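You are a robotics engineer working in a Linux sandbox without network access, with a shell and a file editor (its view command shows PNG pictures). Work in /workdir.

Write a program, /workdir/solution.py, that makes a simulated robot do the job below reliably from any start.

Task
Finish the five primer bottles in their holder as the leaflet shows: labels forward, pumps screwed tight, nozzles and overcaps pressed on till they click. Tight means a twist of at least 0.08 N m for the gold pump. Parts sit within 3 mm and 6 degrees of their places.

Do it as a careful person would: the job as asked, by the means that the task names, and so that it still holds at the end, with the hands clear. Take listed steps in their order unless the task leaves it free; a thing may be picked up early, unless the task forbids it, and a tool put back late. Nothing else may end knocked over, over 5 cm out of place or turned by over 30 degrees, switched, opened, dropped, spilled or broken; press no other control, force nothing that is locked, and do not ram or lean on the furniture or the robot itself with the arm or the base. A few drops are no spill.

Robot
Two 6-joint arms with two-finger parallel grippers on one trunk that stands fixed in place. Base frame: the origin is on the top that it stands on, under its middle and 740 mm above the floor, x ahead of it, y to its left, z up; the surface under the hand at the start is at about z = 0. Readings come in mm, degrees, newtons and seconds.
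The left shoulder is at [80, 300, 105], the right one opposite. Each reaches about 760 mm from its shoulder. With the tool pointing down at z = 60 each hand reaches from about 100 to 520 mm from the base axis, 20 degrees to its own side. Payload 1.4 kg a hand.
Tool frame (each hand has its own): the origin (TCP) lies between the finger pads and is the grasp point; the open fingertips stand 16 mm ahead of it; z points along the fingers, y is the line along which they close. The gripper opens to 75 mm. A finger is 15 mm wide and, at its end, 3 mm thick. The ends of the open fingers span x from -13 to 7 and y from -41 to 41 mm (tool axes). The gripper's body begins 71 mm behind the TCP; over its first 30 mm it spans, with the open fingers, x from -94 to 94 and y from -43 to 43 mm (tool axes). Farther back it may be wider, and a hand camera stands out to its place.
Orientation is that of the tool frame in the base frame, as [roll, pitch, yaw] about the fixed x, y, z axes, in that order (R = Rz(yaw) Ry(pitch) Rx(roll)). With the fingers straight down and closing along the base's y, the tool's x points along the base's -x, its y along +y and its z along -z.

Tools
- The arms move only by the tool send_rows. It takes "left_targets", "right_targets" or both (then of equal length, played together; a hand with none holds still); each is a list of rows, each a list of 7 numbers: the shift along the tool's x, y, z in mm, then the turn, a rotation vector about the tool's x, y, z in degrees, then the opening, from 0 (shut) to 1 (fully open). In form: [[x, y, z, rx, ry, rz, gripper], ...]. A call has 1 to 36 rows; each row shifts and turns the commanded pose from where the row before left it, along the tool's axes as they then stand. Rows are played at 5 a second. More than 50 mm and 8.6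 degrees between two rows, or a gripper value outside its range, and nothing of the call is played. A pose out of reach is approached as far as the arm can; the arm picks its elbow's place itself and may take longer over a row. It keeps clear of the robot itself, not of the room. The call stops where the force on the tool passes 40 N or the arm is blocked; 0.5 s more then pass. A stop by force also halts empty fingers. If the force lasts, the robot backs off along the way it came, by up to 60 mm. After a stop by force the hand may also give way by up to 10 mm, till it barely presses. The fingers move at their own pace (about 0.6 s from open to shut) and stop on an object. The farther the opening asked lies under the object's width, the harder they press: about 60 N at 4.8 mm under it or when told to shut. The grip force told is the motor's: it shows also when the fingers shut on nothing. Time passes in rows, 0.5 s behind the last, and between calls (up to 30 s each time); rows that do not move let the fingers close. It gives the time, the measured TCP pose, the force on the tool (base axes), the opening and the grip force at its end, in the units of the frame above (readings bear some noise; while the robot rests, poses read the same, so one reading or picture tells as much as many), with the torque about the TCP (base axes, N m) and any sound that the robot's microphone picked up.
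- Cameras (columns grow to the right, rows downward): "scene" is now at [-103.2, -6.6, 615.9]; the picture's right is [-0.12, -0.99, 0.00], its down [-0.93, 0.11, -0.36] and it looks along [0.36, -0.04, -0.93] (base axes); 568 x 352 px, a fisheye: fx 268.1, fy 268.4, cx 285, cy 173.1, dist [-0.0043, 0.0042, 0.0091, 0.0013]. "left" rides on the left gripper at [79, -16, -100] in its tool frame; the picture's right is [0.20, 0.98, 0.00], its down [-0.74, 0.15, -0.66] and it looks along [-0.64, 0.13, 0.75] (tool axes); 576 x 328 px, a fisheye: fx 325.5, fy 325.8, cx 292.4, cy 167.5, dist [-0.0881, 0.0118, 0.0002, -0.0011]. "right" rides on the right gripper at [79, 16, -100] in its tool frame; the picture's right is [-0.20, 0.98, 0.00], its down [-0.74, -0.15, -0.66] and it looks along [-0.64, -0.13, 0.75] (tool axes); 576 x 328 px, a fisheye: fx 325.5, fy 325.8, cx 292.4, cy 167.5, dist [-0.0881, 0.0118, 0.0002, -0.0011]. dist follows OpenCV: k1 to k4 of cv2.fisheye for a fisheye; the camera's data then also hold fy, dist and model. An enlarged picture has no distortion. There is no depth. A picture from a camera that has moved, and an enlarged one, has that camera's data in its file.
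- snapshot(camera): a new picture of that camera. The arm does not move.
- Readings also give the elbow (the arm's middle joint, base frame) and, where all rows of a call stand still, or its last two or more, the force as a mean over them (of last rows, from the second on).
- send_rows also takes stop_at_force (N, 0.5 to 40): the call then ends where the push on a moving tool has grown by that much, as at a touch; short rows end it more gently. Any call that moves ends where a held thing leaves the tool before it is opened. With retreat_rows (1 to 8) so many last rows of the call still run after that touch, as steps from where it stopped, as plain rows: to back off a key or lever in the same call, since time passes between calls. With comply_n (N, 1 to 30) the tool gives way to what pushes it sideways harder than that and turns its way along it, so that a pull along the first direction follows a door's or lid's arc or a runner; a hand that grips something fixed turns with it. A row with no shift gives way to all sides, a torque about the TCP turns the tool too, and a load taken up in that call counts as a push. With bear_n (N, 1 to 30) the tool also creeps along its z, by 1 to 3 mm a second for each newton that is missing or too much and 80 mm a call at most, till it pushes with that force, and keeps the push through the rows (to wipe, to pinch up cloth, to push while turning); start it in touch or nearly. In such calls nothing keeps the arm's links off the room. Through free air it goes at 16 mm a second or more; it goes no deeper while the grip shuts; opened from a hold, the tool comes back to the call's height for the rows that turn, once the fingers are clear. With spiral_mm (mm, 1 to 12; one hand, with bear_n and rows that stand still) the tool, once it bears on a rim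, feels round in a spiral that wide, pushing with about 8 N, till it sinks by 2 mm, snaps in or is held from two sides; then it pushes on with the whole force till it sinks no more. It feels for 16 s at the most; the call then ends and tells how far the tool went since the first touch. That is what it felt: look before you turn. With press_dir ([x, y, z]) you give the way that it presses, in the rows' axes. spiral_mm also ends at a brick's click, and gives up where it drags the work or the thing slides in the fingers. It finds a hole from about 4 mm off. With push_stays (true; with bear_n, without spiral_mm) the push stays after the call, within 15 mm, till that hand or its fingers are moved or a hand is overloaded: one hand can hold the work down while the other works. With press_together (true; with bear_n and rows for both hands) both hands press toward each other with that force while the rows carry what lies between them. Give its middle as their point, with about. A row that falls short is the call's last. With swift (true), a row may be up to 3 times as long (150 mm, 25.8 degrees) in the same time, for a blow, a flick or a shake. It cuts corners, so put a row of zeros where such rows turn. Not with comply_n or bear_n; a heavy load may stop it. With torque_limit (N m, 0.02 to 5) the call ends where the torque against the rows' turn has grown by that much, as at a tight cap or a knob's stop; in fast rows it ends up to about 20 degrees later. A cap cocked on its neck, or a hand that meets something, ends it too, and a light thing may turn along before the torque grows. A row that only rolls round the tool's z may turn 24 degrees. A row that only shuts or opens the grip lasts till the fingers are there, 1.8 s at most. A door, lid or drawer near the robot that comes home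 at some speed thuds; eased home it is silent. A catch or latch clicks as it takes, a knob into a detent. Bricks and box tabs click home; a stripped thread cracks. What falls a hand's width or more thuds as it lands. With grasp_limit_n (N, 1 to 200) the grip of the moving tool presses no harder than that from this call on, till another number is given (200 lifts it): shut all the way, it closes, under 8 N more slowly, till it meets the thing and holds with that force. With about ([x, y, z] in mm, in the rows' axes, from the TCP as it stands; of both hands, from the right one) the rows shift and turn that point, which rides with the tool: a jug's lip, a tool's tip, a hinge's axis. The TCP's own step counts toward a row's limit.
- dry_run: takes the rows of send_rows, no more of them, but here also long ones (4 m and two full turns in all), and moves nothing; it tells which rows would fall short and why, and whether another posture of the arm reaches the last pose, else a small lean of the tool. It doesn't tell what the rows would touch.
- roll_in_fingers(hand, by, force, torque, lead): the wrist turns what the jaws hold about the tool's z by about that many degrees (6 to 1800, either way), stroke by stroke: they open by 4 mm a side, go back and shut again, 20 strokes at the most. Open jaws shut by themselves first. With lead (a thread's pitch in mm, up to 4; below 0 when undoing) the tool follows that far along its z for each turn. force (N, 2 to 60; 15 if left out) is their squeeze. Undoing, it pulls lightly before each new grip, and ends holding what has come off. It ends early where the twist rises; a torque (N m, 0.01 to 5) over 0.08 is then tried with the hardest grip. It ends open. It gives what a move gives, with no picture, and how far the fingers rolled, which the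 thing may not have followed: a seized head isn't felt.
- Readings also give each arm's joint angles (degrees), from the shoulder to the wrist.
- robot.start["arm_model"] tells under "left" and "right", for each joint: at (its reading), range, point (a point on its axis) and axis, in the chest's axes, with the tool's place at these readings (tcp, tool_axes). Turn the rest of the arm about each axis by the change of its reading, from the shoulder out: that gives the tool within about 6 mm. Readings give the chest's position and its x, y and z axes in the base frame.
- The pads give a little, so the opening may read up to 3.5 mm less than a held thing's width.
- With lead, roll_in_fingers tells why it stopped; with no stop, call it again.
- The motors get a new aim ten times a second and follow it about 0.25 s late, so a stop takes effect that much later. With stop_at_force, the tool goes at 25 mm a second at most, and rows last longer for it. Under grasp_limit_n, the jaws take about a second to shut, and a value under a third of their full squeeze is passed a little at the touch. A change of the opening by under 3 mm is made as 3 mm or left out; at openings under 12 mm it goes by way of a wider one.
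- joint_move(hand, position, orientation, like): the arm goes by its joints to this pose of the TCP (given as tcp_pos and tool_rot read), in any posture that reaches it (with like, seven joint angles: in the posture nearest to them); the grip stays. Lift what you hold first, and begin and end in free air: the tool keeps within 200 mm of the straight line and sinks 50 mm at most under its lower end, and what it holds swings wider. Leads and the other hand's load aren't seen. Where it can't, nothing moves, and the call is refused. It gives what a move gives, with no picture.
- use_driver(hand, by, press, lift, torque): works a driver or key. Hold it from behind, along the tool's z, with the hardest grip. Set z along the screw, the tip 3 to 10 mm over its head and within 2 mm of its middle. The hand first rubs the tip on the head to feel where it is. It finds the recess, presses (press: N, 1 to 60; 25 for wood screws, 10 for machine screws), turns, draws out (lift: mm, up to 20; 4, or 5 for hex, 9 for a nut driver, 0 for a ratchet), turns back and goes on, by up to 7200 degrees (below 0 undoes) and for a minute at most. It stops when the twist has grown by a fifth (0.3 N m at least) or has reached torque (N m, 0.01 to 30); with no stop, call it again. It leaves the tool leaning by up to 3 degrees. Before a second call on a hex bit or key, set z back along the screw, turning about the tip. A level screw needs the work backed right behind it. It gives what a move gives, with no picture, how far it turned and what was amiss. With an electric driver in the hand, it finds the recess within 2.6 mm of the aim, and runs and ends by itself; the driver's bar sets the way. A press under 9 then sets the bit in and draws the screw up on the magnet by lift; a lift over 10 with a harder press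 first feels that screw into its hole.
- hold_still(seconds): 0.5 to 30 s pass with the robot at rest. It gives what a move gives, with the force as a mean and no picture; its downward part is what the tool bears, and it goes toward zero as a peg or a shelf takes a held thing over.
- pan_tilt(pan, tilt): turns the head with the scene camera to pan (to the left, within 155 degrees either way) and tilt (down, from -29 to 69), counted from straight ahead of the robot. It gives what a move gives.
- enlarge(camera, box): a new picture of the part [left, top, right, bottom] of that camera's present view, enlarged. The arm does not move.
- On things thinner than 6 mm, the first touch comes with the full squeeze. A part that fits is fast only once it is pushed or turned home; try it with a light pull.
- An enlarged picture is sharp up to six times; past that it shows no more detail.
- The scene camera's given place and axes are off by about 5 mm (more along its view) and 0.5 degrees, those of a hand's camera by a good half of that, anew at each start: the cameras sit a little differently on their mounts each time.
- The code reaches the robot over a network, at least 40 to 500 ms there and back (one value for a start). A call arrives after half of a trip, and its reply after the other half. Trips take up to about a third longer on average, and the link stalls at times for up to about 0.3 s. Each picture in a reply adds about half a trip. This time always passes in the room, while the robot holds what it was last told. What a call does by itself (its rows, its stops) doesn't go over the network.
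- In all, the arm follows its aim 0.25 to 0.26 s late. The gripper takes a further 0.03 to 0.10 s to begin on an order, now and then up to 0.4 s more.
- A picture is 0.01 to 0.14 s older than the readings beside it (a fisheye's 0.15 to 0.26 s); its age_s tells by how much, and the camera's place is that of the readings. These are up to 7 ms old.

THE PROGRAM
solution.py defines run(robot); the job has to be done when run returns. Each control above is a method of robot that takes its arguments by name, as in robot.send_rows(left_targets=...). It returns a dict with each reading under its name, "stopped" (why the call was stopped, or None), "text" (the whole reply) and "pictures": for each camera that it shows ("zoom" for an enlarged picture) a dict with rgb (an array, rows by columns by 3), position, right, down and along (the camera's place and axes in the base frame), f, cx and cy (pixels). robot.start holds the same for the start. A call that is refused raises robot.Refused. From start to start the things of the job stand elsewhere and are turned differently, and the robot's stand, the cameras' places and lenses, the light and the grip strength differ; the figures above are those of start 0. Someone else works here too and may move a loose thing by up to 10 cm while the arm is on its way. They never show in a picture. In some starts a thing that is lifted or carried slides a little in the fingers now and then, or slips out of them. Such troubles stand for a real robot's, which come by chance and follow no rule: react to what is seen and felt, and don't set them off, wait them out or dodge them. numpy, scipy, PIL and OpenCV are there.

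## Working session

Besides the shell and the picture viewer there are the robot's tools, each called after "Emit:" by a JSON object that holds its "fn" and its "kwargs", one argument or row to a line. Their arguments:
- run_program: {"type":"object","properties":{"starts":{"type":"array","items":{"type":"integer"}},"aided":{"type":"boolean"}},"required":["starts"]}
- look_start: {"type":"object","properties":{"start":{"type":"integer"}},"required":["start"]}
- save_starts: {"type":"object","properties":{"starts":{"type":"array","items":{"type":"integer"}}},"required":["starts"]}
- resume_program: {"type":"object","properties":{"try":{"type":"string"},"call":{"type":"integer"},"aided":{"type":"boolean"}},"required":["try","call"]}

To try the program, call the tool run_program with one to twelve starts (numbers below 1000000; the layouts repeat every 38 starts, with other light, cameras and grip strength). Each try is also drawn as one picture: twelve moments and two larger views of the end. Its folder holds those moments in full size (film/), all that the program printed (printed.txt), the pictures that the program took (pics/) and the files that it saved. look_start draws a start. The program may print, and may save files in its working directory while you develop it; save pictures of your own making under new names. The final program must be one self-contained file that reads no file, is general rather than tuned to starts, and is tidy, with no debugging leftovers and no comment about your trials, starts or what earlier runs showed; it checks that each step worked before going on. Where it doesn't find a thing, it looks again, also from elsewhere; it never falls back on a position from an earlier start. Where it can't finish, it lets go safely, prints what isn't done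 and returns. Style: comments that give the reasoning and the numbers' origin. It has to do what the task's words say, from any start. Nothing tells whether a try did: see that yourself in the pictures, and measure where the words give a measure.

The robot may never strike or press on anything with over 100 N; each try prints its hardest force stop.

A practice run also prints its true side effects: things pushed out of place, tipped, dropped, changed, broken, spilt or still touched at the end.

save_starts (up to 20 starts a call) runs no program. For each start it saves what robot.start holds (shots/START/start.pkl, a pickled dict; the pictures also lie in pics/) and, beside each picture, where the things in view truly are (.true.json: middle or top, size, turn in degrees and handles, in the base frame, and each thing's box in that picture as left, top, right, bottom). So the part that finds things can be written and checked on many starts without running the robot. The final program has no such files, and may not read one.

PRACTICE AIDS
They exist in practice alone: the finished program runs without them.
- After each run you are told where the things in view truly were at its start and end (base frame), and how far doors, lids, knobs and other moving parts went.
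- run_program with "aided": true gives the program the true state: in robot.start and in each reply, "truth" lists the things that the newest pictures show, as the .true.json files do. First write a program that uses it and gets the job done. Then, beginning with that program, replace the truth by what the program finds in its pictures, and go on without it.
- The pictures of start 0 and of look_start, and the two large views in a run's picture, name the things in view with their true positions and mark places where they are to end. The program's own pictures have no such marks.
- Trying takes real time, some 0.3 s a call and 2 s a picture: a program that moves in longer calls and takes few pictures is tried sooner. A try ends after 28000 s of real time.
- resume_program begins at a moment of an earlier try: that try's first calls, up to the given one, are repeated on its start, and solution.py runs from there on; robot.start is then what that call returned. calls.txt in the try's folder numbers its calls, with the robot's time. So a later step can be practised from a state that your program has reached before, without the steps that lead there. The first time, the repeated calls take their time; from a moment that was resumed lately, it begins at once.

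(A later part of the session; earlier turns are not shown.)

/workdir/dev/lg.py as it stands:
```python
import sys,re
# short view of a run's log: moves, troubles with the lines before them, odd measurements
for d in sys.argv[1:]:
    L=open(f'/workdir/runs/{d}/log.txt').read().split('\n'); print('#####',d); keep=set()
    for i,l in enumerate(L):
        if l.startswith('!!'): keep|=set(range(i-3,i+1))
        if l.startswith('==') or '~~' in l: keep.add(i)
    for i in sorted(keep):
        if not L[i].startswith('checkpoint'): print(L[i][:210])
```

Emit:
{"fn": "run_program", "kwargs": {
  "starts": [8,9,10,12]
}}

```text
start 8: the program ran to its end; ended at 1720 s after 1193 calls; force stops 0; side effects: none; picture: runs/039_start8/film.png
truly, at the start (base frame, mm): green primer bottle middle [71.0, 151.0, 38.0], turned 23.0 degrees; yellow primer bottle middle [372.0, 282.0, 38.0], turned -65.0 degrees; orange primer bottle middle [273.0, 428.0, 38.0], turned 16.0 degrees; pink primer bottle middle [478.0, 380.0, 38.0], turned 30.0 degrees; purple primer bottle middle [481.0, 271.0, 38.0], turned -155.0 degrees; gold pump middle [529.0, -347.0, 12.0], turned 166.0 degrees; white nozzle middle [396.0, 219.0, 7.0], turned 134.0 degrees; round overcap middle [298.0, -260.0, 15.0], turned 94.0 degrees; gold pump middle [414.0, 105.0, 12.0], turned -136.0 degrees; round overcap middle [362.0, -377.0, 15.0], turned 5.0 degrees; gold pump middle [552.0, -298.0, 12.0], turned 17.0 degrees; white nozzle middle [354.0, 110.0, 7.0], turned -94.0 degrees; round overcap middle [548.0, -196.0, 15.0], turned 168.0 degrees; gold pump middle [349.0, -28.0, 13.0], turned 124.0 degrees; white nozzle middle [422.0, -58.0, 7.0], turned -164.0 degrees; round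 overcap middle [476.0, -229.0, 15.0], turned 175.0 degrees
truly, at the end (base frame, mm): green primer bottle middle [301.0, 170.0, 44.0], turned 91.0 degrees; yellow primer bottle middle [301.0, 109.0, 44.0], turned -90.0 degrees; orange primer bottle middle [301.0, 50.0, 44.0], turned -90.0 degrees; pink primer bottle middle [302.0, -10.0, 44.0], turned -90.0 degrees; purple primer bottle middle [301.0, -69.0, 44.0], turned 90.0 degrees; gold pump middle [302.0, -10.0, 60.0], turned 180.0 degrees; white nozzle middle [300.0, 110.0, 106.0], turned 133.0 degrees; round overcap middle [301.0, 50.0, 101.0], turned 97.0 degrees; gold pump middle [301.0, 50.0, 60.0], turned -178.0 degrees; round overcap middle [301.0, -69.0, 101.0], turned 36.0 degrees; white nozzle middle [301.0, 50.0, 103.0], turned -36.0 degrees; round overcap middle [301.0, 170.0, 101.0], turned 164.0 degrees; gold pump middle [301.0, -69.0, 60.0], turned 179.0 degrees; white nozzle middle [301.0, -69.0, 103.0], turned -154.0 degrees; round overcap middle [301.0, 109.0, 101.0], turned -105.0 degrees; gold pump middle [301.0, 109.0, 60.0], turned -140.0 degrees
Looking again, as the pump is not where it should be.
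Looking again, as the right hand has met something.
All five bottles are finished.

start 9: the program ran to its end; ended at 1450 s after 1016 calls; force stops 0; side effects: none; picture: runs/039_start9/film.png
truly, at the start (base frame, mm): green primer bottle middle [284.0, 303.0, 38.0], turned -67.0 degrees; yellow primer bottle middle [370.0, 26.0, 38.0], turned 109.0 degrees; orange primer bottle middle [175.0, 239.0, 38.0], turned 61.0 degrees; pink primer bottle middle [411.0, 351.0, 38.0], turned 24.0 degrees; purple primer bottle middle [285.0, 412.0, 38.0], turned -178.0 degrees; gold pump middle [291.0, -332.0, 12.0], turned -179.0 degrees; white nozzle middle [453.0, 203.0, 7.0], turned 116.0 degrees; round overcap middle [427.0, -123.0, 15.0], turned 38.0 degrees; gold pump middle [213.0, -135.0, 12.0], turned 126.0 degrees; round overcap middle [470.0, -306.0, 15.0], turned 38.0 degrees; gold pump middle [257.0, -15.0, 13.0], turned 0.0 degrees; white nozzle middle [494.0, 21.0, 7.0], turned 129.0 degrees; round overcap middle [401.0, -256.0, 15.0], turned -71.0 degrees; gold pump middle [214.0, -343.0, 12.0], turned -147.0 degrees; white nozzle middle [173.0, -277.0, 7.0], turned -42.0 degrees; round overcap middle [461.0, -36.0, 15.0], turned -49.0 degrees
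truly, at the end (base frame, mm): green primer bottle middle [301.0, 170.0, 44.0], turned -90.0 degrees; yellow primer bottle middle [301.0, 111.0, 44.0], turned 90.0 degrees; orange primer bottle middle [301.0, 50.0, 44.0], turned 89.0 degrees; pink primer bottle middle [301.0, -10.0, 44.0], turned -90.0 degrees; purple primer bottle middle [301.0, -70.0, 44.0], turned 92.0 degrees; gold pump middle [301.0, 50.0, 60.0], turned 158.0 degrees; white nozzle middle [302.0, 170.0, 103.0], turned 47.0 degrees; round overcap middle [427.0, -123.0, 15.0], turned 38.0 degrees; gold pump middle [301.0, 111.0, 60.0], turned -173.0 degrees; round overcap middle [470.0, -306.0, 15.0], turned 38.0 degrees; gold pump middle [301.0, 170.0, 60.0], turned 114.0 degrees; white nozzle middle [494.0, 21.0, 7.0], turned 129.0 degrees; round overcap middle [401.0, -256.0, 15.0], turned -71.0 degrees; gold pump middle [301.0, -10.0, 60.0], turned -156.0 degrees; round overcap middle [461.0, -36.0, 15.0], turned -49.0 degrees; gold pump middle [301.0, -70.0, 60.0], turned 176.0 degrees
Looking again, as the left hand has met something.
Looking again, as the nozzle is not where it should be.
Looking again, as the nozzle is not where it should be.
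Looking again, as the nozzle is not where it should be.
Looking again, as the nozzle is not where it should be.
Looking again, as the nozzle is not where it should be.
Looking again, as the nozzle is not where it should be.
Looking again, as the nozzle is not where it should be.
Not done: the green bottle has no overcap; the yellow bottle has no nozzle; the orange bottle has no nozzle; the pink bottle has no nozzle; the purple bottle has no nozzle.

start 10: the program ran to its end; ended at 1933 s after 1258 calls; force stops 0; side effects: none; picture: runs/039_start10/film.png
truly, at the start (base frame, mm): green primer bottle middle [244.0, 235.0, 38.0], turned 133.0 degrees; yellow primer bottle middle [421.0, -51.0, 38.0], turned -8.0 degrees; orange primer bottle middle [184.0, 119.0, 38.0], turned 103.0 degrees; pink primer bottle middle [244.0, 351.0, 38.0], turned -12.0 degrees; purple primer bottle middle [472.0, 291.0, 38.0], turned 83.0 degrees; gold pump middle [188.0, -364.0, 12.0], turned 80.0 degrees; round overcap middle [192.0, -303.0, 15.0], turned -35.0 degrees; gold pump middle [446.0, -355.0, 12.0], turned 58.0 degrees; white nozzle middle [368.0, 19.0, 7.0], turned -142.0 degrees; round overcap middle [175.0, -221.0, 15.0], turned -42.0 degrees; gold pump middle [138.0, -140.0, 12.0], turned 172.0 degrees; round overcap middle [197.0, -45.0, 15.0], turned 18.0 degrees; gold pump middle [299.0, -409.0, 12.0], turned 35.0 degrees; white nozzle middle [379.0, 198.0, 7.0], turned 14.0 degrees; round overcap middle [477.0, -120.0, 15.0], turned 37.0 degrees; gold pump middle [466.0, 77.0, 12.0], turned 60.0 degrees
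truly, at the end (base frame, mm): green primer bottle middle [301.0, 119.0, 44.0], turned 90.0 degrees; yellow primer bottle middle [301.0, 60.0, 44.0], turned -90.0 degrees; orange primer bottle middle [301.0, 0.0, 44.0], turned 89.0 degrees; pink primer bottle middle [302.0, -60.0, 44.0], turned -90.0 degrees; purple primer bottle middle [301.0, -120.0, 44.0], turned 90.0 degrees; gold pump middle [302.0, -60.0, 60.0], turned -159.0 degrees; round overcap middle [301.0, -120.0, 101.0], turned -57.0 degrees; gold pump middle [301.0, 0.0, 60.0], turned 176.0 degrees; white nozzle middle [301.0, 60.0, 103.0], turned -144.0 degrees; round overcap middle [302.0, -60.0, 101.0], turned -17.0 degrees; round overcap middle [301.0, 60.0, 101.0], turned 86.0 degrees; gold pump middle [301.0, -120.0, 60.0], turned -179.0 degrees; white nozzle middle [301.0, 119.0, 103.0], turned -32.0 degrees; round overcap middle [301.0, 0.0, 101.0], turned 36.0 degrees; gold pump middle [301.0, 119.0, 60.0], turned 71.0 degrees; round overcap middle [301.0, 119.0, 101.0], turned 166.0 degrees
Looking again, as the pump does not get tight.
Looking again, as the right hand has met something.
Looking again, as the right hand has met something.
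Looking again, as the right hand has met something.
All five bottles are finished.

start 12: the program ran to its end; ended at 1582 s after 1031 calls; force stops 0; side effects: none; picture: runs/039_start12/film.png
truly, at the start (base frame, mm): green primer bottle middle [333.0, 280.0, 38.0], turned -177.0 degrees; yellow primer bottle middle [460.0, 58.0, 38.0], turned -81.0 degrees; orange primer bottle middle [482.0, 235.0, 38.0], turned 138.0 degrees; pink primer bottle middle [207.0, -1.0, 38.0], turned -121.0 degrees; purple primer bottle middle [103.0, 141.0, 38.0], turned 144.0 degrees; gold pump middle [494.0, -283.0, 12.0], turned -1.0 degrees; white nozzle middle [131.0, 59.0, 7.0], turned -118.0 degrees; round overcap middle [250.0, -454.0, 15.0], turned 40.0 degrees; gold pump middle [381.0, -13.0, 12.0], turned 136.0 degrees; white nozzle middle [285.0, 238.0, 7.0], turned -155.0 degrees; round overcap middle [443.0, -67.0, 15.0], turned -126.0 degrees; gold pump middle [372.0, -190.0, 12.0], turned -56.0 degrees; white nozzle middle [381.0, -229.0, 7.0], turned 9.0 degrees; round overcap middle [407.0, -273.0, 15.0], turned 99.0 degrees; gold pump middle [248.0, -379.0, 12.0], turned 101.0 degrees; round overcap middle [200.0, -555.0, 15.0], turned -95.0 degrees
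truly, at the end (base frame, mm): green primer bottle middle [301.0, 20.0, 44.0], turned 90.0 degrees; yellow primer bottle middle [302.0, -39.0, 44.0], turned -90.0 degrees; orange primer bottle middle [301.0, -100.0, 44.0], turned 90.0 degrees; pink primer bottle middle [301.0, -160.0, 44.0], turned -89.0 degrees; purple primer bottle middle [301.0, -220.0, 44.0], turned 90.0 degrees; gold pump middle [301.0, -100.0, 60.0], turned -159.0 degrees; round overcap middle [301.0, -160.0, 101.0], turned 122.0 degrees; gold pump middle [301.0, 20.0, 60.0], turned 143.0 degrees; white nozzle middle [302.0, 21.0, 104.0], turned -152.0 degrees; round overcap middle [301.0, 20.0, 101.0], turned -123.0 degrees; round overcap middle [302.0, -39.0, 101.0], turned 72.0 degrees; gold pump middle [301.0, -160.0, 60.0], turned -145.0 degrees; round overcap middle [301.0, -220.0, 101.0], turned -65.0 degrees; gold pump middle [301.0, -220.0, 60.0], turned 128.0 degrees; white nozzle middle [301.0, -40.0, 103.0], turned -23.0 degrees; round overcap middle [301.0, -100.0, 101.0], turned 110.0 degrees
All five bottles are finished.
```

```bash
cd /workdir/dev; python lg.py 039_start8 039_start9 039_start10 039_start12 | grep -v "File " | cut -c1-260
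```

```text
##### 039_start8
== [103 130s 140r] green(67,152,38|0) l slant15 bank0 w34 s10.0 -> 0 [0, 0, 0, 0, 0]
== [135 167s 177r] yellow(368,285,38|0) l slant8 bank0 w34 s11.7 -> 1 [1, 0, 0, 0, 0]
== [162 201s 211r] orange(269,430,38|0) l slant8 bank0 w34 s11.7 -> 2 [1, 1, 0, 0, 0]
== [189 238s 246r] pink(475,383,38|0) l slant15 bank0 w34 s11.6 -> 3 [1, 1, 1, 0, 0]
== [218 276s 279r] purple(478,274,38|0) l slant15 bank0 w34 s11.6 -> 4 [1, 1, 1, 1, 0]
== [270 332s 330r] pump(485,44,13|90) r slant19 bank12 w25 s9.2 -> 1 [1, 1, 1, 1, 1]
== [347 468s 436r] pump(414,109,12|90) l slant7 bank0 w25 s8.5 -> pump(150,-15,12|90) [1, 2, 1, 1, 1]
== [381 506s 470r] pump(149,-13,12|90) r slant30 bank0 w25 s11.4 -> 2 [1, 2, 1, 1, 1]
== [455 644s 592r] pump(549,-292,12|90) r slant14 bank12 w4 s7.9 -> pump(150,-15,12|90) [1, 2, 2, 1, 1]
== [480 681s 622r] pump(150,-13,12|90) l slant30 bank0 w25 s11.4 -> 0 [1, 2, 2, 1, 1]
  [481] measure pump score 0.02 seen 0.56 moved [-0.2  0.1  0.   0.  -0.  -0.5]
  [481] measure pump score 0.16 seen 0.47 moved [ 33.6 -61.5   0.1  -0.   -0.   -2.9]
!! [481 681s 623r] the pump is not where it should be | stopped=None 2.15 times; it has an f, cx and cy of its own
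== [510 741s 710r] pump(168,-73,12|90) l slant0 bank0 w25 s8.5 -> pump(165,15,12|90) [1, 2, 2, 1, 1]
== [530 770s 753r] pump(164,16,12|90) l slant25 bank12 w25 s10.3 -> 0 [1, 2, 2, 1, 1]
== [596 898s 927r] pump(527,-342,12|90) r slant25 bank12 w25 s8.1 -> pump(150,-15,12|90) [2, 2, 2, 1, 1]
== [620 936s 969r] pump(150,-14,12|90) l slant30 bank0 w25 s11.4 -> 3 [2, 2, 2, 1, 1]
== [702 1079s 1097r] pump(346,-24,13|90) l slant25 bank12 w4 s3.6 -> pump(150,-15,12|90) [2, 2, 2, 2, 1]
== [725 1112s 1128r] pump(149,-15,12|90) r slant30 bank0 w25 s11.3 -> 4 [2, 2, 2, 2, 1]
  lags 2 1 2 2
  [766] stroke 189.70995177223975 None
  lags 13 37
!! [770 1174s 1199r] the right hand has met something | stopped=None 
== [839 1295s 1362r] nozzle(208,249,7|0) l slant8 bank0 w16 s11.3 -> 0 [2, 2, 2, 2, 2]
== [869 1329s 1410r] nozzle(393,221,7|0) l slant15 bank0 w16 s11.3 -> 1 [3, 2, 2, 2, 2]
== [899 1364s 1467r] nozzle(350,114,7|0) l slant0 bank0 w16 s11.2 -> 2 [3, 3, 2, 2, 2]
== [932 1402s 1523r] nozzle(99,51,7|0) l slant15 bank0 w16 s11.2 -> 3 [3, 3, 3, 2, 2]
== [959 1439s 1576r] nozzle(419,-54,7|0) l slant23 bank0 w16 s11.3 -> 4 [3, 3, 3, 3, 2]
== [991 1477s 1626r] overcap(545,-192,15|0) r slant37 bank0 w25 s10.8 -> 0 [3, 3, 3, 3, 3]
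== [1025 1518s 1686r] overcap(296,-256,15|0) r slant30 bank0 w25 s11.4 -> 2 [4, 3, 3, 3, 3]
== [1055 1556s 1744r] overcap(403,-260,15|0) r slant15 bank0 w25 s11.5 -> 3 [4, 3, 4, 3, 3]
== [1088 1597s 1802r] overcap(360,-373,15|0) r slant30 bank0 w25 s11.4 -> 4 [4, 3, 4, 4, 3]
== [1121 1642s 1871r] overcap(473,-224,15|0) r slant0 bank0 w25 s8.0 -> overcap(150,-0,15|0) [4, 3, 4, 4, 4]
== [1149 1678s 1916r] overcap(151,0,15|0) r slant23 bank0 w25 s11.4 -> 1 [4, 3, 4, 4, 4]
##### 039_start9
== [97 116s 125r] green(284,303,38|0) l slant8 bank0 w34 s11.7 -> 0 [0, 0, 0, 0, 0]
== [125 148s 155r] yellow(370,25,38|0) l slant15 bank0 w34 s11.4 -> 1 [1, 0, 0, 0, 0]
== [153 182s 186r] pink(410,351,38|0) l slant8 bank0 w34 s11.6 -> 3 [1, 1, 0, 0, 0]
== [181 219s 222r] purple(284,411,38|0) l slant15 bank0 w34 s11.6 -> 4 [1, 1, 0, 1, 0]
== [206 256s 257r] orange(174,239,38|0) l slant37 bank0 w34 s4.5 -> orange(450,285,38|0) [1, 1, 0, 1, 1]
== [227 293s 286r] orange(451,284,38|0) l slant23 bank0 w34 s11.5 -> 2 [1, 1, 0, 1, 1]
== [280 354s 342r] pump(365,-374,12|90) r slant19 bank12 w25 s8.8 -> 4 [1, 1, 1, 1, 1]
== [349 488s 449r] pump(213,-134,12|90) r slant12 bank12 w25 s8.1 -> pump(150,-90,12|90) [1, 1, 1, 1, 2]
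== [369 515s 473r] pump(150,-90,12|90) r slant30 bank0 w25 s9.6 -> 1 [1, 1, 1, 1, 2]
== [444 656s 599r] pump(291,-332,12|90) r slant0 bank0 w25 s8.5 -> pump(150,-90,12|90) [1, 2, 1, 1, 2]
== [465 687s 628r] pump(151,-90,12|90) r slant30 bank0 w25 s11.4 -> 2 [1, 2, 1, 1, 2]
== [531 820s 807r] pump(214,-342,12|90) r slant14 bank12 w25 s8.1 -> pump(150,-30,12|90) [1, 2, 2, 1, 2]
== [556 857s 856r] pump(150,-29,12|90) l slant30 bank0 w25 s11.4 -> 3 [1, 2, 2, 1, 2]
== [632 1001s 1014r] pump(257,-15,12|90) r slant12 bank12 w5 s3.2 -> pump(150,-30,12|90) [1, 2, 2, 2, 2]
== [654 1033s 1046r] pump(153,-24,12|90) l slant30 bank0 w25 s11.4 -> 0 [1, 2, 2, 2, 2]
== [734 1169s 1185r] nozzle(452,202,7|0) l slant15 bank0 w16 s11.3 -> 0 [2, 2, 2, 2, 2]
== [761 1202s 1224r] nozzle(107,150,7|0) l slant0 bank0 w16 s11.2 -> 1 [3, 2, 2, 2, 2]
  [808] push aim -49 left -5.7 force 14.1 
  [809] push aim -59 left -27.7 force 10.0 
  lags 6 19
!! [814 1261s 1320r] the left hand has met something | stopped=None 
== [851 1304s 1378r] nozzle(457,308,7|0) l slant15 bank0 w16 s11.3 -> 1 [3, 2, 2, 2, 2]
  [852] measure nozzle score 0.42 seen 1.00 moved [ 0.5  4.6 -0.1 -0.  -0.   1. ]
  [852] measure nozzle score 0.45 seen 1.00 moved [ 0.6  4.6 -0.1 -0.   0.  -1.8]
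!! [852 1304s 1379r] the nozzle is not where it should be | stopped=None 2.20 times; it has an f, cx and cy of its own
== [875 1324s 1411r] nozzle(457,309,7|0) l slant30 bank0 w16 s11.2 -> 1 [3, 2, 2, 2, 2]
  [876] measure nozzle score 0.34 seen 1.00 moved [ 2.2  0.3  0.1  0.  -0.   0.2]
  [876] measure nozzle score 0.33 seen 1.00 moved [ 2.2  0.4  0.1  0.  -0.   0.4]
!! [876 1324s 1412r] the nozzle is not where it should be | stopped=None 2.02 times; it has an f, cx and cy of its own
== [899 1346s 1444r] nozzle(457,309,7|0) l slant15 bank0 w16 s11.2 -> 1 [3, 2, 2, 2, 2]
  [900] measure nozzle score 0.41 seen 1.00 moved [ 1.3  1.3 -0.1 -0.   0.   0.1]
  [900] measure nozzle score 0.42 seen 1.00 moved [ 1.3  1.3 -0.1 -0.   0.  -0. ]
!! [900 1346s 1445r] the nozzle is not where it should be | stopped=None 2.09 times; it has an f, cx and cy of its own
== [923 1368s 1479r] nozzle(457,308,7|0) l slant45 bank0 w16 s11.0 -> 1 [3, 2, 2, 2, 2]
  [924] measure nozzle score 0.55 seen 1.00 moved [ 1.   5.8 -0.4  0.  -0.   1.5]
  [924] measure nozzle score 0.54 seen 1.00 moved [ 0.9  5.9 -0.4  0.  -0.   1.5]
!! [924 1368s 1480r] the nozzle is not where it should be | stopped=None 2.00 times; it has an f, cx and cy of its own
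== [947 1391s 1513r] nozzle(457,308,7|0) l slant30 bank0 w16 s9.0 -> 1 [3, 2, 2, 2, 2]
  [948] measure nozzle score 0.49 seen 1.00 moved [ 3.6  1.2 -0.1  0.  -0.  -0.8]
  [948] measure nozzle score 0.47 seen 1.00 moved [ 3.5  1.2 -0.1  0.  -0.  -0.4]
!! [948 1391s 1514r] the nozzle is not where it should be | stopped=None 1.92 times; it has an f, cx and cy of its own
== [971 1414s 1545r] nozzle(457,309,7|0) l slant15 bank0 w16 s8.5 -> 1 [3, 2, 2, 2, 2]
  [972] measure nozzle score 0.35 seen 1.00 moved [ 0.6  1.8 -0.1 -0.  -0.   0.6]
  [972] measure nozzle score 0.35 seen 1.00 moved [ 0.5  1.8 -0.1 -0.  -0.   0.7]
!! [972 1414s 1546r] the nozzle is not where it should be | stopped=None 1.87 times; it has an f, cx and cy of its own
== [995 1435s 1572r] nozzle(457,309,7|0) l slant30 bank0 w16 s8.4 -> 1 [3, 2, 2, 2, 2]
  [996] measure nozzle score 0.42 seen 1.00 moved [ 1.5  1.4  0.2 -0.  -0.  -0.5]
  [996] measure nozzle score 0.44 seen 1.00 moved [ 1.9  2.5 -0.  -0.   0.  -0.6]
!! [996 1435s 1573r] the nozzle is not where it should be | stopped=None 1.86 times; it has an f, cx and cy of its own
##### 039_start10
== [149 230s 217r] green(243,236,38|0) l slant0 bank0 w34 s11.7 -> 0 [0, 0, 0, 0, 0]
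== [172 262s 246r] yellow(421,-49,38|0) l slant23 bank0 w34 s11.5 -> 1 [1, 0, 0, 0, 0]
== [195 296s 277r] orange(183,121,38|0) l slant8 bank0 w34 s11.5 -> 2 [1, 1, 0, 0, 0]
== [221 331s 314r] pink(244,353,38|0) l slant15 bank0 w34 s11.4 -> 3 [1, 1, 1, 0, 0]
== [249 369s 350r] purple(471,293,38|0) l slant30 bank0 w34 s11.2 -> 4 [1, 1, 1, 1, 0]
== [298 424s 395r] pump(464,78,12|90) l slant25 bank12 w25 s8.3 -> 0 [1, 1, 1, 1, 1]
== [364 550s 497r] pump(137,-139,12|90) l slant30 bank0 w25 s11.4 -> 1 [2, 1, 1, 1, 1]
  [514] stroke 54.49948291264491 stopped in row 10 (left hand): the torque grew by the amount asked; the commanded pose is now the measured one
  lags 1
  [520] stroke 53.98317269409898 stopped in row 10 (left hand): the torque grew by the amount asked; the commanded pose is now the measured one
!! [523 835s 797r] the pump does not get tight | stopped=None 
== [588 923s 911r] pump(443,-353,12|90) r slant8 bank0 w25 s8.5 -> pump(150,45,12|90) [2, 2, 1, 1, 1]
== [615 965s 959r] pump(150,44,12|90) l slant38 bank0 w25 s11.3 -> 2 [2, 2, 1, 1, 1]
== [686 1103s 1079r] pump(187,-363,13|90) r slant15 bank0 w4 s6.5 -> pump(450,90,12|90) [2, 2, 2, 1, 1]
== [711 1141s 1110r] pump(450,91,12|90) l slant38 bank0 w25 s11.3 -> 3 [2, 2, 2, 1, 1]
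  lags 2 3 1 1
  [755] stroke 189.50370833162876 None
  lags 8 13
!! [759 1216s 1185r] the right hand has met something | stopped=None 
  lags 3 4 2 2
  [776] stroke 189.59944164116118 None
  lags 5 14
!! [780 1258s 1229r] the right hand has met something | stopped=None 
  lags 3 4 1 2
  [797] stroke 189.40579359841996 None
  lags 13
!! [800 1300s 1278r] the right hand has met something | stopped=None 
== [855 1380s 1377r] pump(298,-407,12|90) r slant15 bank0 w25 s8.4 -> pump(150,45,12|90) [2, 2, 2, 2, 1]
== [881 1417s 1433r] pump(150,45,12|90) r slant38 bank0 w25 s11.2 -> 4 [2, 2, 2, 2, 1]
== [944 1541s 1589r] nozzle(378,199,7|0) l slant8 bank0 w16 s11.3 -> 0 [2, 2, 2, 2, 2]
== [967 1570s 1627r] nozzle(367,20,7|0) l slant15 bank0 w16 s11.3 -> 1 [3, 2, 2, 2, 2]
== [996 1607s 1678r] nozzle(150,-28,6|0) l slant15 bank0 w16 s11.3 -> 2 [3, 3, 2, 2, 2]
== [1025 1643s 1730r] nozzle(222,-157,7|0) l slant15 bank0 w16 s11.3 -> 3 [3, 3, 3, 2, 2]
== [1057 1682s 1780r] nozzle(428,-168,7|0) l slant38 bank0 w16 s11.1 -> 4 [3, 3, 3, 3, 2]
== [1096 1729s 1843r] overcap(495,-39,15|0) l slant30 bank0 w25 s11.4 -> 0 [3, 3, 3, 3, 3]
== [1123 1765s 1893r] overcap(197,-45,14|0) l slant15 bank0 w25 s11.6 -> 1 [4, 3, 3, 3, 3]
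== [1153 1804s 1945r] overcap(475,-118,15|0) l slant38 bank0 w25 s11.3 -> 2 [4, 4, 3, 3, 3]
== [1178 1837s 1994r] overcap(174,-219,15|0) l slant45 bank0 w25 s10.7 -> 3 [4, 4, 4, 3, 3]
== [1215 1886s 2059r] overcap(190,-302,15|0) r slant15 bank0 w25 s9.5 -> 4 [4, 4, 4, 4, 3]
##### 039_start12
== [97 136s 145r] green(335,281,38|0) l slant8 bank0 w34 s11.6 -> 0 [0, 0, 0, 0, 0]
== [127 176s 185r] yellow(462,58,38|0) l slant30 bank0 w34 s11.4 -> 1 [1, 0, 0, 0, 0]
== [159 218s 226r] orange(485,235,38|0) l slant23 bank0 w34 s11.5 -> 2 [1, 1, 0, 0, 0]
== [188 259s 262r] pink(209,-1,38|0) r slant8 bank0 w34 s11.7 -> 3 [1, 1, 1, 0, 0]
== [220 300s 297r] purple(105,141,38|0) r slant30 bank0 w34 s11.4 -> 4 [1, 1, 1, 1, 0]
== [265 352s 345r] pump(494,-284,12|90) r slant25 bank12 w25 s10.8 -> 2 [1, 1, 1, 1, 1]
== [334 490s 451r] pump(382,-14,12|90) l slant25 bank12 w25 s8.2 -> pump(225,195,12|90) [1, 1, 2, 1, 1]
== [357 524s 479r] pump(229,195,12|90) l slant23 bank0 w25 s11.2 -> 0 [1, 1, 2, 1, 1]
== [429 661s 601r] pump(372,-191,12|90) r slant7 bank0 w25 s8.5 -> pump(150,-15,12|90) [2, 1, 2, 1, 1]
== [456 702s 639r] pump(150,-15,12|90) l slant30 bank0 w25 s11.4 -> 1 [2, 1, 2, 1, 1]
== [524 842s 822r] pump(248,-379,13|90) r slant25 bank24 w5 s7.2 -> pump(150,-75,12|90) [2, 2, 2, 1, 1]
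== [545 873s 861r] pump(150,-75,12|90) r slant22 bank0 w25 s11.4 -> 3 [2, 2, 2, 1, 1]
== [613 1007s 1014r] pump(407,-472,12|90) r slant7 bank0 w25 s7.0 -> pump(150,-15,12|90) [2, 2, 2, 2, 1]
== [635 1044s 1047r] pump(149,-15,12|90) l slant25 bank12 w25 s8.9 -> 4 [2, 2, 2, 2, 1]
== [734 1210s 1207r] nozzle(287,239,7|0) r slant38 bank0 w16 s11.1 -> 0 [2, 2, 2, 2, 2]
== [763 1246s 1252r] nozzle(377,86,7|0) r slant22 bank0 w16 s11.3 -> 1 [3, 2, 2, 2, 2]
== [789 1278s 1298r] nozzle(243,79,7|0) r slant15 bank0 w16 s11.3 -> 2 [3, 3, 2, 2, 2]
== [820 1318s 1356r] nozzle(133,58,7|0) r slant15 bank0 w16 s11.3 -> 3 [3, 3, 3, 2, 2]
== [847 1354s 1409r] nozzle(382,-230,7|0) r slant15 bank0 w16 s11.3 -> 4 [3, 3, 3, 3, 2]
== [873 1385s 1455r] overcap(444,-68,15|0) r slant23 bank0 w25 s11.5 -> 0 [3, 3, 3, 3, 3]
== [900 1419s 1500r] overcap(409,-274,14|0) r slant15 bank0 w25 s11.6 -> 1 [4, 3, 3, 3, 3]
== [930 1458s 1554r] overcap(592,-336,15|0) r slant45 bank0 w25 s10.8 -> 2 [4, 4, 3, 3, 3]
== [959 1499s 1603r] overcap(249,-454,15|0) r slant15 bank0 w25 s11.6 -> 3 [4, 4, 4, 3, 3]
== [986 1535s 1651r] overcap(199,-554,15|0) r slant30 bank0 w25 s11.4 -> 4 [4, 4, 4, 4, 3]
```

```bash
cd /workdir/runs; grep -v "File " 039_start8/log.txt | awk '/== \[839/,/== \[932/' | cut -c1-200; grep -v "File " 039_start8/log.txt | awk '/== \[1149/,/XXX/' | cut -c1-200;  grep -v "File " 039_start9/log.txt | awk '/== \[761/,/== \[851/' | cut -c1-300
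```

```text
== [839 1295s 1362r] nozzle(208,249,7|0) l slant8 bank0 w16 s11.3 -> 0 [2, 2, 2, 2, 2]
  [840] measure nozzle score 0.97 seen 1.00 moved [ 2.5  2.8 -1.4  0.  -0.1 -1.3]
  lags 1 0 1 1 2 3 4 2 2 2
  [851] gripped width 14.8 force 20.9
  [853] hold nozzle score 0.96 seen 0.50 moved [-0.8  0.2 -0.3 -0.  -0.1 -0. ]
  lags 1 2
  [858] hold nozzle score 0.97 seen 0.50 moved [-0.1  0.1  0.2 -0.  -0.4 -0. ]
  [858] measure stack score 0.84 seen 0.53 moved [ 1.   0.2  0.6 -0.1 -0.   0.1]
  lags 3 3 3 2
  [863] push aim -3 left 4.5 force 7.4 
  [864] push aim -17 left -1.1 force 12.7 SNAP
checkpoint 867
== [869 1329s 1410r] nozzle(393,221,7|0) l slant15 bank0 w16 s11.3 -> 1 [3, 2, 2, 2, 2]
  [870] measure nozzle score 1.00 seen 1.00 moved [ 1.3  2.7 -1.4 -0.  -0.1 -1.6]
  lags 1 3 1 1 0
  [876] gripped width 14.4 force 22.9
  [878] hold nozzle score 0.98 seen 0.47 moved [-1.   0.2  0.6 -0.  -0.1 -0.1]
  [881] hold nozzle score 1.00 seen 0.47 moved [-0.   0.   0.  -0.  -0.3  0. ]
  [881] measure stack score 0.86 seen 0.59 moved [ 0.5 -0.3  0.6 -0.1  0.   1. ]
  lags 2 3 4 2 0 1
  [888] push aim 3 left 7.1 force 6.1 
  [889] push aim -7 left 6.3 force 10.9 
  [890] push aim -18 left 5.9 force 15.0 
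  [891] push aim -28 left -3.3 force 17.0 
  [892] push aim -38 left -3.6 force 20.8 
  [893] push aim -49 left -7.3 force 26.2 
  [894] push aim -59 left -10.8 force 30.3 SNAP
checkpoint 897
== [899 1364s 1467r] nozzle(350,114,7|0) l slant0 bank0 w16 s11.2 -> 2 [3, 3, 2, 2, 2]
  [900] measure nozzle score 0.67 seen 1.00 moved [ 0.3 -0.8 -0.4  0.  -0.   1.2]
  lags 4 3 3 1 1 2 2 2 3 2
  [911] gripped width 14.8 force 20.0
  [913] hold nozzle score 1.00 seen 0.53 moved [-1.8  0.1 -0.3 -0.  -8.3 -0.1]
  lags 1
  [917] hold nozzle score 0.95 seen 0.53 moved [-0.1 -0.   0.1 -0.1  0.5 -0.1]
  [917] measure stack score 0.74 seen 0.38 moved [ 0.3 -1.5  1.  -0.1 -0.   0. ]
  lags 4 3 4 3 3 3
  [924] push aim -3 left 6.5 force 4.3 
  [925] push aim -17 left 3.9 force 8.7 
  [926] push aim -27 left 3.0 force 13.7 
  [927] push aim -38 left -1.8 force 16.8 SNAP
checkpoint 930
== [932 1402s 1523r] nozzle(99,51,7|0) l slant15 bank0 w16 s11.2 -> 3 [3, 3, 3, 2, 2]
== [1149 1678s 1916r] overcap(151,0,15|0) r slant23 bank0 w25 s11.4 -> 1 [4, 3, 4, 4, 4]
  [1150] measure overcap score 1.00 seen 1.00 moved [-0.   0.1 -0.6  0.1  0.1  0.9]
  lags 1 1 2 2 1
  [1156] gripped width 24.5 force 16.7
  [1158] hold overcap score 0.99 seen 0.63 moved [-0.7 -0.  -0.3  0.1 -0.2 -0.1]
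  [1161] hold overcap score 0.99 seen 0.64 moved [ 0.   0.  -0.1  0.1  0.8 -0.3]
  [1161] measure stack score 0.65 seen 0.46 moved [ 0.4  0.1  0.3  0.   0.1 -0.3]
  lags 1 1
  [1164] push aim 12 left 12.7 force 3.2 
  [1165] push aim 2 left 2.8 force 1.4 
  [1166] push aim -8 left 0.9 force 2.7 
  [1167] push aim -18 left 0.3 force 7.5 
  [1168] push aim -29 left -0.5 force 9.3 
  [1169] push aim -39 left -1.3 force 13.0 
  [1170] push aim -49 left -2.9 force 13.0 SNAP
  [1181] measure stack score 0.87 seen 0.59 moved [ 0.3 -1.7 -0.1 -0.3  0.4  0.2]
  [1181] label 0.3
  [1184] measure stack score 0.81 seen 0.59 moved [ 0.1 -2.1 -0.1 -0.3  0.5 -0.2]
  [1184] label 0.3
  [1187] measure stack score 0.87 seen 0.59 moved [ 0.2 -1.5 -0.  -0.2  0.6  0.3]
  [1187] label 0.3
  [1190] measure stack score 0.85 seen 0.63 moved [ 0.3 -1.4  0.8 -0.1  0.4 -0.2]
  [1190] label 0.3
  [1193] measure stack score 0.82 seen 0.59 moved [ 0.5 -0.2  0.2 -0.1  0.4 -0.2]
  [1193] label 0.3
== [761 1202s 1224r] nozzle(107,150,7|0) l slant0 bank0 w16 s11.2 -> 1 [3, 2, 2, 2, 2]
  [762] measure nozzle score 0.96 seen 1.00 moved [ 3.2  0.9 -1.3  0.  -0.2  2.2]
  lags 1 2 1 2 3 4 4
  [770] gripped width 14.9 force 21.2
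  [772] hold nozzle score 0.98 seen 0.52 moved [ 0.5  0.2 -0.3 -0.2  0.3  0.1]
  lags 1
  [776] hold nozzle score 0.95 seen 0.52 moved [-0.1  0.1  0.1 -0.1  0.8  0. ]
  [776] measure stack score 0.82 seen 0.43 moved [ 1.3 -1.4  1.1 -0.2 -0.   1.1]
  lags 1 2 3 5 4
  [782] push aim 2 left 6.4 force 2.0 
  [783] push aim -8 left 5.1 force 8.5 
  [784] push aim -18 left 2.9 force 10.8 
  [785] push aim -29 left -1.0 force 15.6 
  [786] push aim -39 left -4.9 force 15.4 
  [787] push aim -49 left -6.4 force 22.7 
  [788] push aim -59 left -10.5 force 26.7 
  lags 4 4
  [792] hold nozzle score 0.91 seen 0.62 moved [ -2.2   0.9   1.4  -0.8 -36.8  -1.4]
  [792] measure stack score 0.81 seen 0.38 moved [ 0.  -0.3 -0.3 -0.1  0.1 -0.9]
  lags 0 1 2 2 2 2 0 1 2 2 2
  [804] push aim -8 left 2.1 force 6.3 
  [805] push aim -19 left 3.1 force 11.8 
  [806] push aim -29 left 3.9 force 13.2 
  [807] push aim -39 left 1.9 force 16.5 
  [808] push aim -49 left -5.7 force 14.1 
  [809] push aim -59 left -27.7 force 10.0 
  lags 6 19
!! [814 1261s 1320r] the left hand has met something | stopped=None 

checkpoint 819
  [822] measure stack score 0.76 seen 0.46 moved [ 0.3  1.2 -0.4  0.  -0.  -0. ]
  [822] measure nozzle score 0.17 seen 0.58 moved [ 1.4  5.2 -6.7  3.4 -0.8  0.2]
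  [825] measure stack score 0.71 seen 0.36 moved [ 1.7 -0.2  1.1 -0.1 -0.3 -0.1]
  [825] measure nozzle score 0.13 seen 0.60 moved [ 0.   0.2 -4.6 -0.  -0.   0.1]
  [828] measure stack score 0.80 seen 0.44 moved [ 0.2 -1.1  1.1 -0.   0.  -0.1]
  [828] measure nozzle score 0.13 seen 0.74 moved [ 3.7 -3.5  3.4 -0.8 -0.9  0.7]
checkpoint 833
stock [849 1298s 1372r] ['nozzle(457,308,7|0)1.00', 'nozzle(135,52,7|0)1.00', 'nozzle(492,21,7|0)0.99', 'overcap(460,-35,15|0)0.90', 'overcap(428,-122,15|0)0.83', 'overcap(401,-255,15|0)0.81', 'overcap(251,-259,15|0)0.89', 'nozzle(173,-276,7|0)0.98', 'overcap(470,-305,15|0)0.88']
== [851 1304s 1378r] nozzle(457,308,7|0) l slant15 bank0 w16 s11.3 -> 1 [3, 2, 2, 2, 2]
```

```bash
cd /workdir/dev; cat src/p4_robot.py; cat calls.py
```

```text
# ======================================================================================
# Driving the robot
# ======================================================================================

class Trouble(Exception):
    """A step did not work out; whoever catches this looks again and tries anew."""


class NoWay(Trouble):
    """The arm cannot get there, and has not moved."""


class Blocked(Trouble):
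    """The hand has met something."""


# What an arm's readings leave out: the joints' offsets, their flex in degrees per N m, the
# gears' play, and how the camera and the arm's foot sit. Means and spreads are from fits.
OFFSET, FLEX, PLAY, MOUNT, FOOT = (slice(6 * k, 6 * k + 6) for k in range(5))
ERROR_MEAN = np.r_[[0] * 6, 0, 0.05, 0.15, 0.2, 1.0, 0, 0.1, 0.04, 0.04, 0.04, 0.04, 0.08, [0] * 12]
ERROR_SPREAD = np.r_[1.8, 1.5, 1.8, 2.2, 2.0, 3.0, 0.01, 0.07, 0.15, 0.4, 0.7, 0.1, [0.06] * 6,
                     [2.5] * 3, [0.3] * 3, 8, 5, 2.5, 0.3, 0.7, 0.01]


class Arm:
    """One arm. Poses and joint angles are the true ones unless they are called read or aim."""

    def __init__(self, rig, name):
        self.rig, self.name, self.side = rig, name, 1 if name == "left" else -1
        self.read = rig.tool_reading(name)
        self.aim, self.aim_known = self.read, False
        self.given_mount = inv(self.read) @ camera_pose(rig.lenses[name])
        self.play, self.motors = np.zeros(6), self.read_q
        self.lead = np.zeros(6)  # of the joints' aim over their readings, as last seen in free air
        self.opening = FULL_OPENING
        self.held = self.grip = self.hold = None  # the part in the fingers, how, and its pose in the tool's frame
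        self.set_errors(ERROR_MEAN)

    def set_errors(self, errors):
        self.errors = errors
        self.mount = self.given_mount @ step(errors[MOUNT])
        self.foot = moved(np.eye(4), errors[FOOT], arm_base(self.side))

    def bias(self, q):
        """True less read joint angles."""
        return self.errors[OFFSET] + self.errors[FLEX] * gravity_torques(self.side, q) - self.errors[PLAY] * self.play

    def frames(self, q):
        return [self.foot @ frame for frame in link_poses(self.side, q)]

    def forward(self, q):
        return self.foot @ forward(self.side, q)

    def inverse(self, T):
        return inverse(self.side, inv(self.foot) @ T)

    def room(self, q):
        return joint_room(q - self.errors[OFFSET])

    @property
    def read_q(self):
        return inverse(self.side, self.read)

    @property
    def q(self):
        return self.read_q + self.bias(self.read_q)

    @property
    def pose(self):
        return self.forward(self.q)

    @property
    def width(self):
        return self.rig.readings[self.name + "_gripper_width"]

    @property
    def parked(self):
        return abs(self.read_q - PARKED).max() < 12

    def note(self, read):
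        """Take a new reading of the tool's pose."""
        self.read = read
        self.motors_at(self.read_q)
        if self.held:
            self.held.pose = self.pose @ self.hold

    def motors_at(self, q):
        """Keep track of the side of its play on which each gear lies."""
        self.play = np.clip(self.play + (q - self.motors) / np.maximum(self.errors[PLAY], 0.03), -1, 1)
        self.motors = q

    def body(self, with_camera=True, q=None):
        q = self.q if q is None else q
        hand = hand_pieces(self.width) + CAMERA_PIECES[self.side] * with_camera
        return [Thing("robot", self.forward(q), hand)] + [
            Thing("robot", frame, pieces) for frame, pieces in zip(self.frames(q), LINK_PIECES)]

    def rows_to(self, aims):
        rows = []
        for aim in aims:
            rows.append([*map(float, twist_of(inv(self.aim) @ aim)), self.opening / FULL_OPENING])
            self.aim, q = aim, inverse(self.side, aim)
            self.motors_at(np.clip(self.motors, q - 0.5, q + 0.5))  # friction lets them lag so much
        return rows

    def aims_along(self, corners, pace=lambda q: 1.0):
        """Aims along straight lines in joint space; pace tells which share of a row's limit each step may take."""
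        aims, here = [], inverse(self.side, self.aim)
        for corner in corners:
            fine = np.linspace(here, corner, 60)
            poses = forward(self.side, fine)
            steps = inv(poses[:-1]) @ poses[1:]
            sizes = np.maximum(norm(steps[:, :3, 3], axis=1) / 48,
                               np.degrees(Rotation.from_matrix(steps[:, :3, :3]).magnitude()) / 8.2)
            run = np.r_[0, np.cumsum(sizes / pace(fine[1:]) + 1e-9)]
            at = np.interp(np.linspace(0, run[-1], int(run[-1]) + 2)[1:], run, np.linspace(0, 1, 60))
            aims += list(forward(self.side, here + at[:, None] * (corner - here)))
            here = corner
        return aims


class Rig:
    """The robot's controls, its newest readings and its cameras."""

    def __init__(self, robot):
        self.robot, self.readings = robot, robot.start
        self.lenses = robot.start["pictures"]
        self.arms = [Arm(self, "left"), Arm(self, "right")]
        self.wood = {name: wood_colour(picture) for name, picture in self.lenses.items()}
        self.head, self.head_error = camera_pose(self.lenses["scene"]), np.eye(4)
        self.things = []  # all that is known to stand on the bench
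        self.snaps = 0    # how many have been heard
        self.dice = np.random.default_rng(2)

    def tool_reading(self, name):
        T = shift(*self.readings[name + "_tcp_pos"])
        T[:3, :3] = Rotation.from_euler("xyz", self.readings[name + "_tool_rot"], degrees=True).as_matrix()
        return T

    def call(self, control, **arguments):
        try:
            reply = getattr(self.robot, control)(**arguments)
        except self.robot.Refused as refusal:
            for arm in self.arms:
                arm.aim, arm.aim_known = arm.read, False
            raise Trouble(f"{control} was refused: {refusal}") from None
        self.snaps += any(line.startswith("heard") and "snap" in line for line in reply["text"].splitlines())
        if "left_tcp_pos" in reply:
            self.readings = reply
            for arm in self.arms:
                arm.note(self.tool_reading(arm.name))
        return reply

    def play(self, aims, **options):
        """Send each arm through its aims. Gives the last reply; after a stop the rest is dropped."""
        count = max(len(each) for each in aims.values())
        aims = {arm: list(each) + [each[-1]] * (count - len(each)) for arm, each in aims.items()}
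        for first in range(0, count, 36):
            rows = {arm.name + "_targets": arm.rows_to(each[first:first + 36]) for arm, each in aims.items()}
            reply = self.call("send_rows", **rows, **options)
            if "out of reach" in reply["text"]:
                reply["stopped"] = "out of reach"
            if reply["stopped"] or "bear_n" in options or "comply_n" in options:
                for arm in aims:
                    arm.aim, arm.aim_known = arm.read, False
            if reply["stopped"]:
                break
        return reply

    def besides(self, *things):
        return [thing for thing in self.things if thing not in things]

    def turn_head(self, pan, tilt):
        self.call("pan_tilt", pan=pan, tilt=tilt)
        self.head = camera_pose(self.call("snapshot", camera="scene")["pictures"]["scene"])

    def look(self, arm, points):
        """An enlarged view of these points, from that arm's camera or (with None) the head's."""
        name = arm.name if arm else "scene"
        lens = self.lenses[name]
        pose = arm.pose @ arm.mount if arm else self.head @ self.head_error
        pixels = fisheye_pixels(lens, apply(inv(pose), points))
        size = np.array(lens["rgb"].shape[1::-1])
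        low, high = np.clip(pixels.min(0), 0, size), np.clip(pixels.max(0), 0, size)
        half = np.clip((high - low).max() / 2, 48, size / 2)  # 96 px is the sharpest enlargement
        middle = np.clip((low + high) / 2, half, size - half)
        corners = [int(round(v)) for v in (*(middle - half), *(middle + half))]
        picture = self.call("enlarge", camera=name, box=corners)["pictures"]["zoom"]
        if arm:
            arm.note(camera_pose(picture) @ inv(arm.given_mount))
            pose = arm.pose @ arm.mount
        else:
            pose = camera_pose(picture) @ self.head_error
        parts = [part for each in self.arms for part in each.body(with_camera=each is not arm)]
        return View(picture, pose, self.wood[name], parts)
from runner import *
d='/workdir/runs/'+sys.argv[1]; L=pickle.load(open(d+'/log.pkl','rb')); a,b=int(sys.argv[2]),int(sys.argv[3]); arm=sys.argv[4]
for e in L:
    if a<=e['n']<=b:
        r=e['reply']; k={x:y for x,y in e['args'].items() if 'targets' not in x and x not in('position','orientation','hand')}; rows=e['args'].get(arm+'_targets')
        s=f"{e['n']} {e['name']} {k if k else ''}"
        if rows: s+=f" n{len(rows)} sum{np.sum(rows,0)[:6]} g{rows[-1][6]*75:.0f}"
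        if arm+'_tcp_pos' in r: s+=f" -> {r[arm+'_tcp_pos']} q{np.delete(r[arm+'_joint angles'],2)} F{r[arm+'_ft_force']} w{r[arm+'_gripper_width']} "+(brief(r)[:250] if r['stopped'] or 'heard' in r['text'] else '')
        print(s)
```

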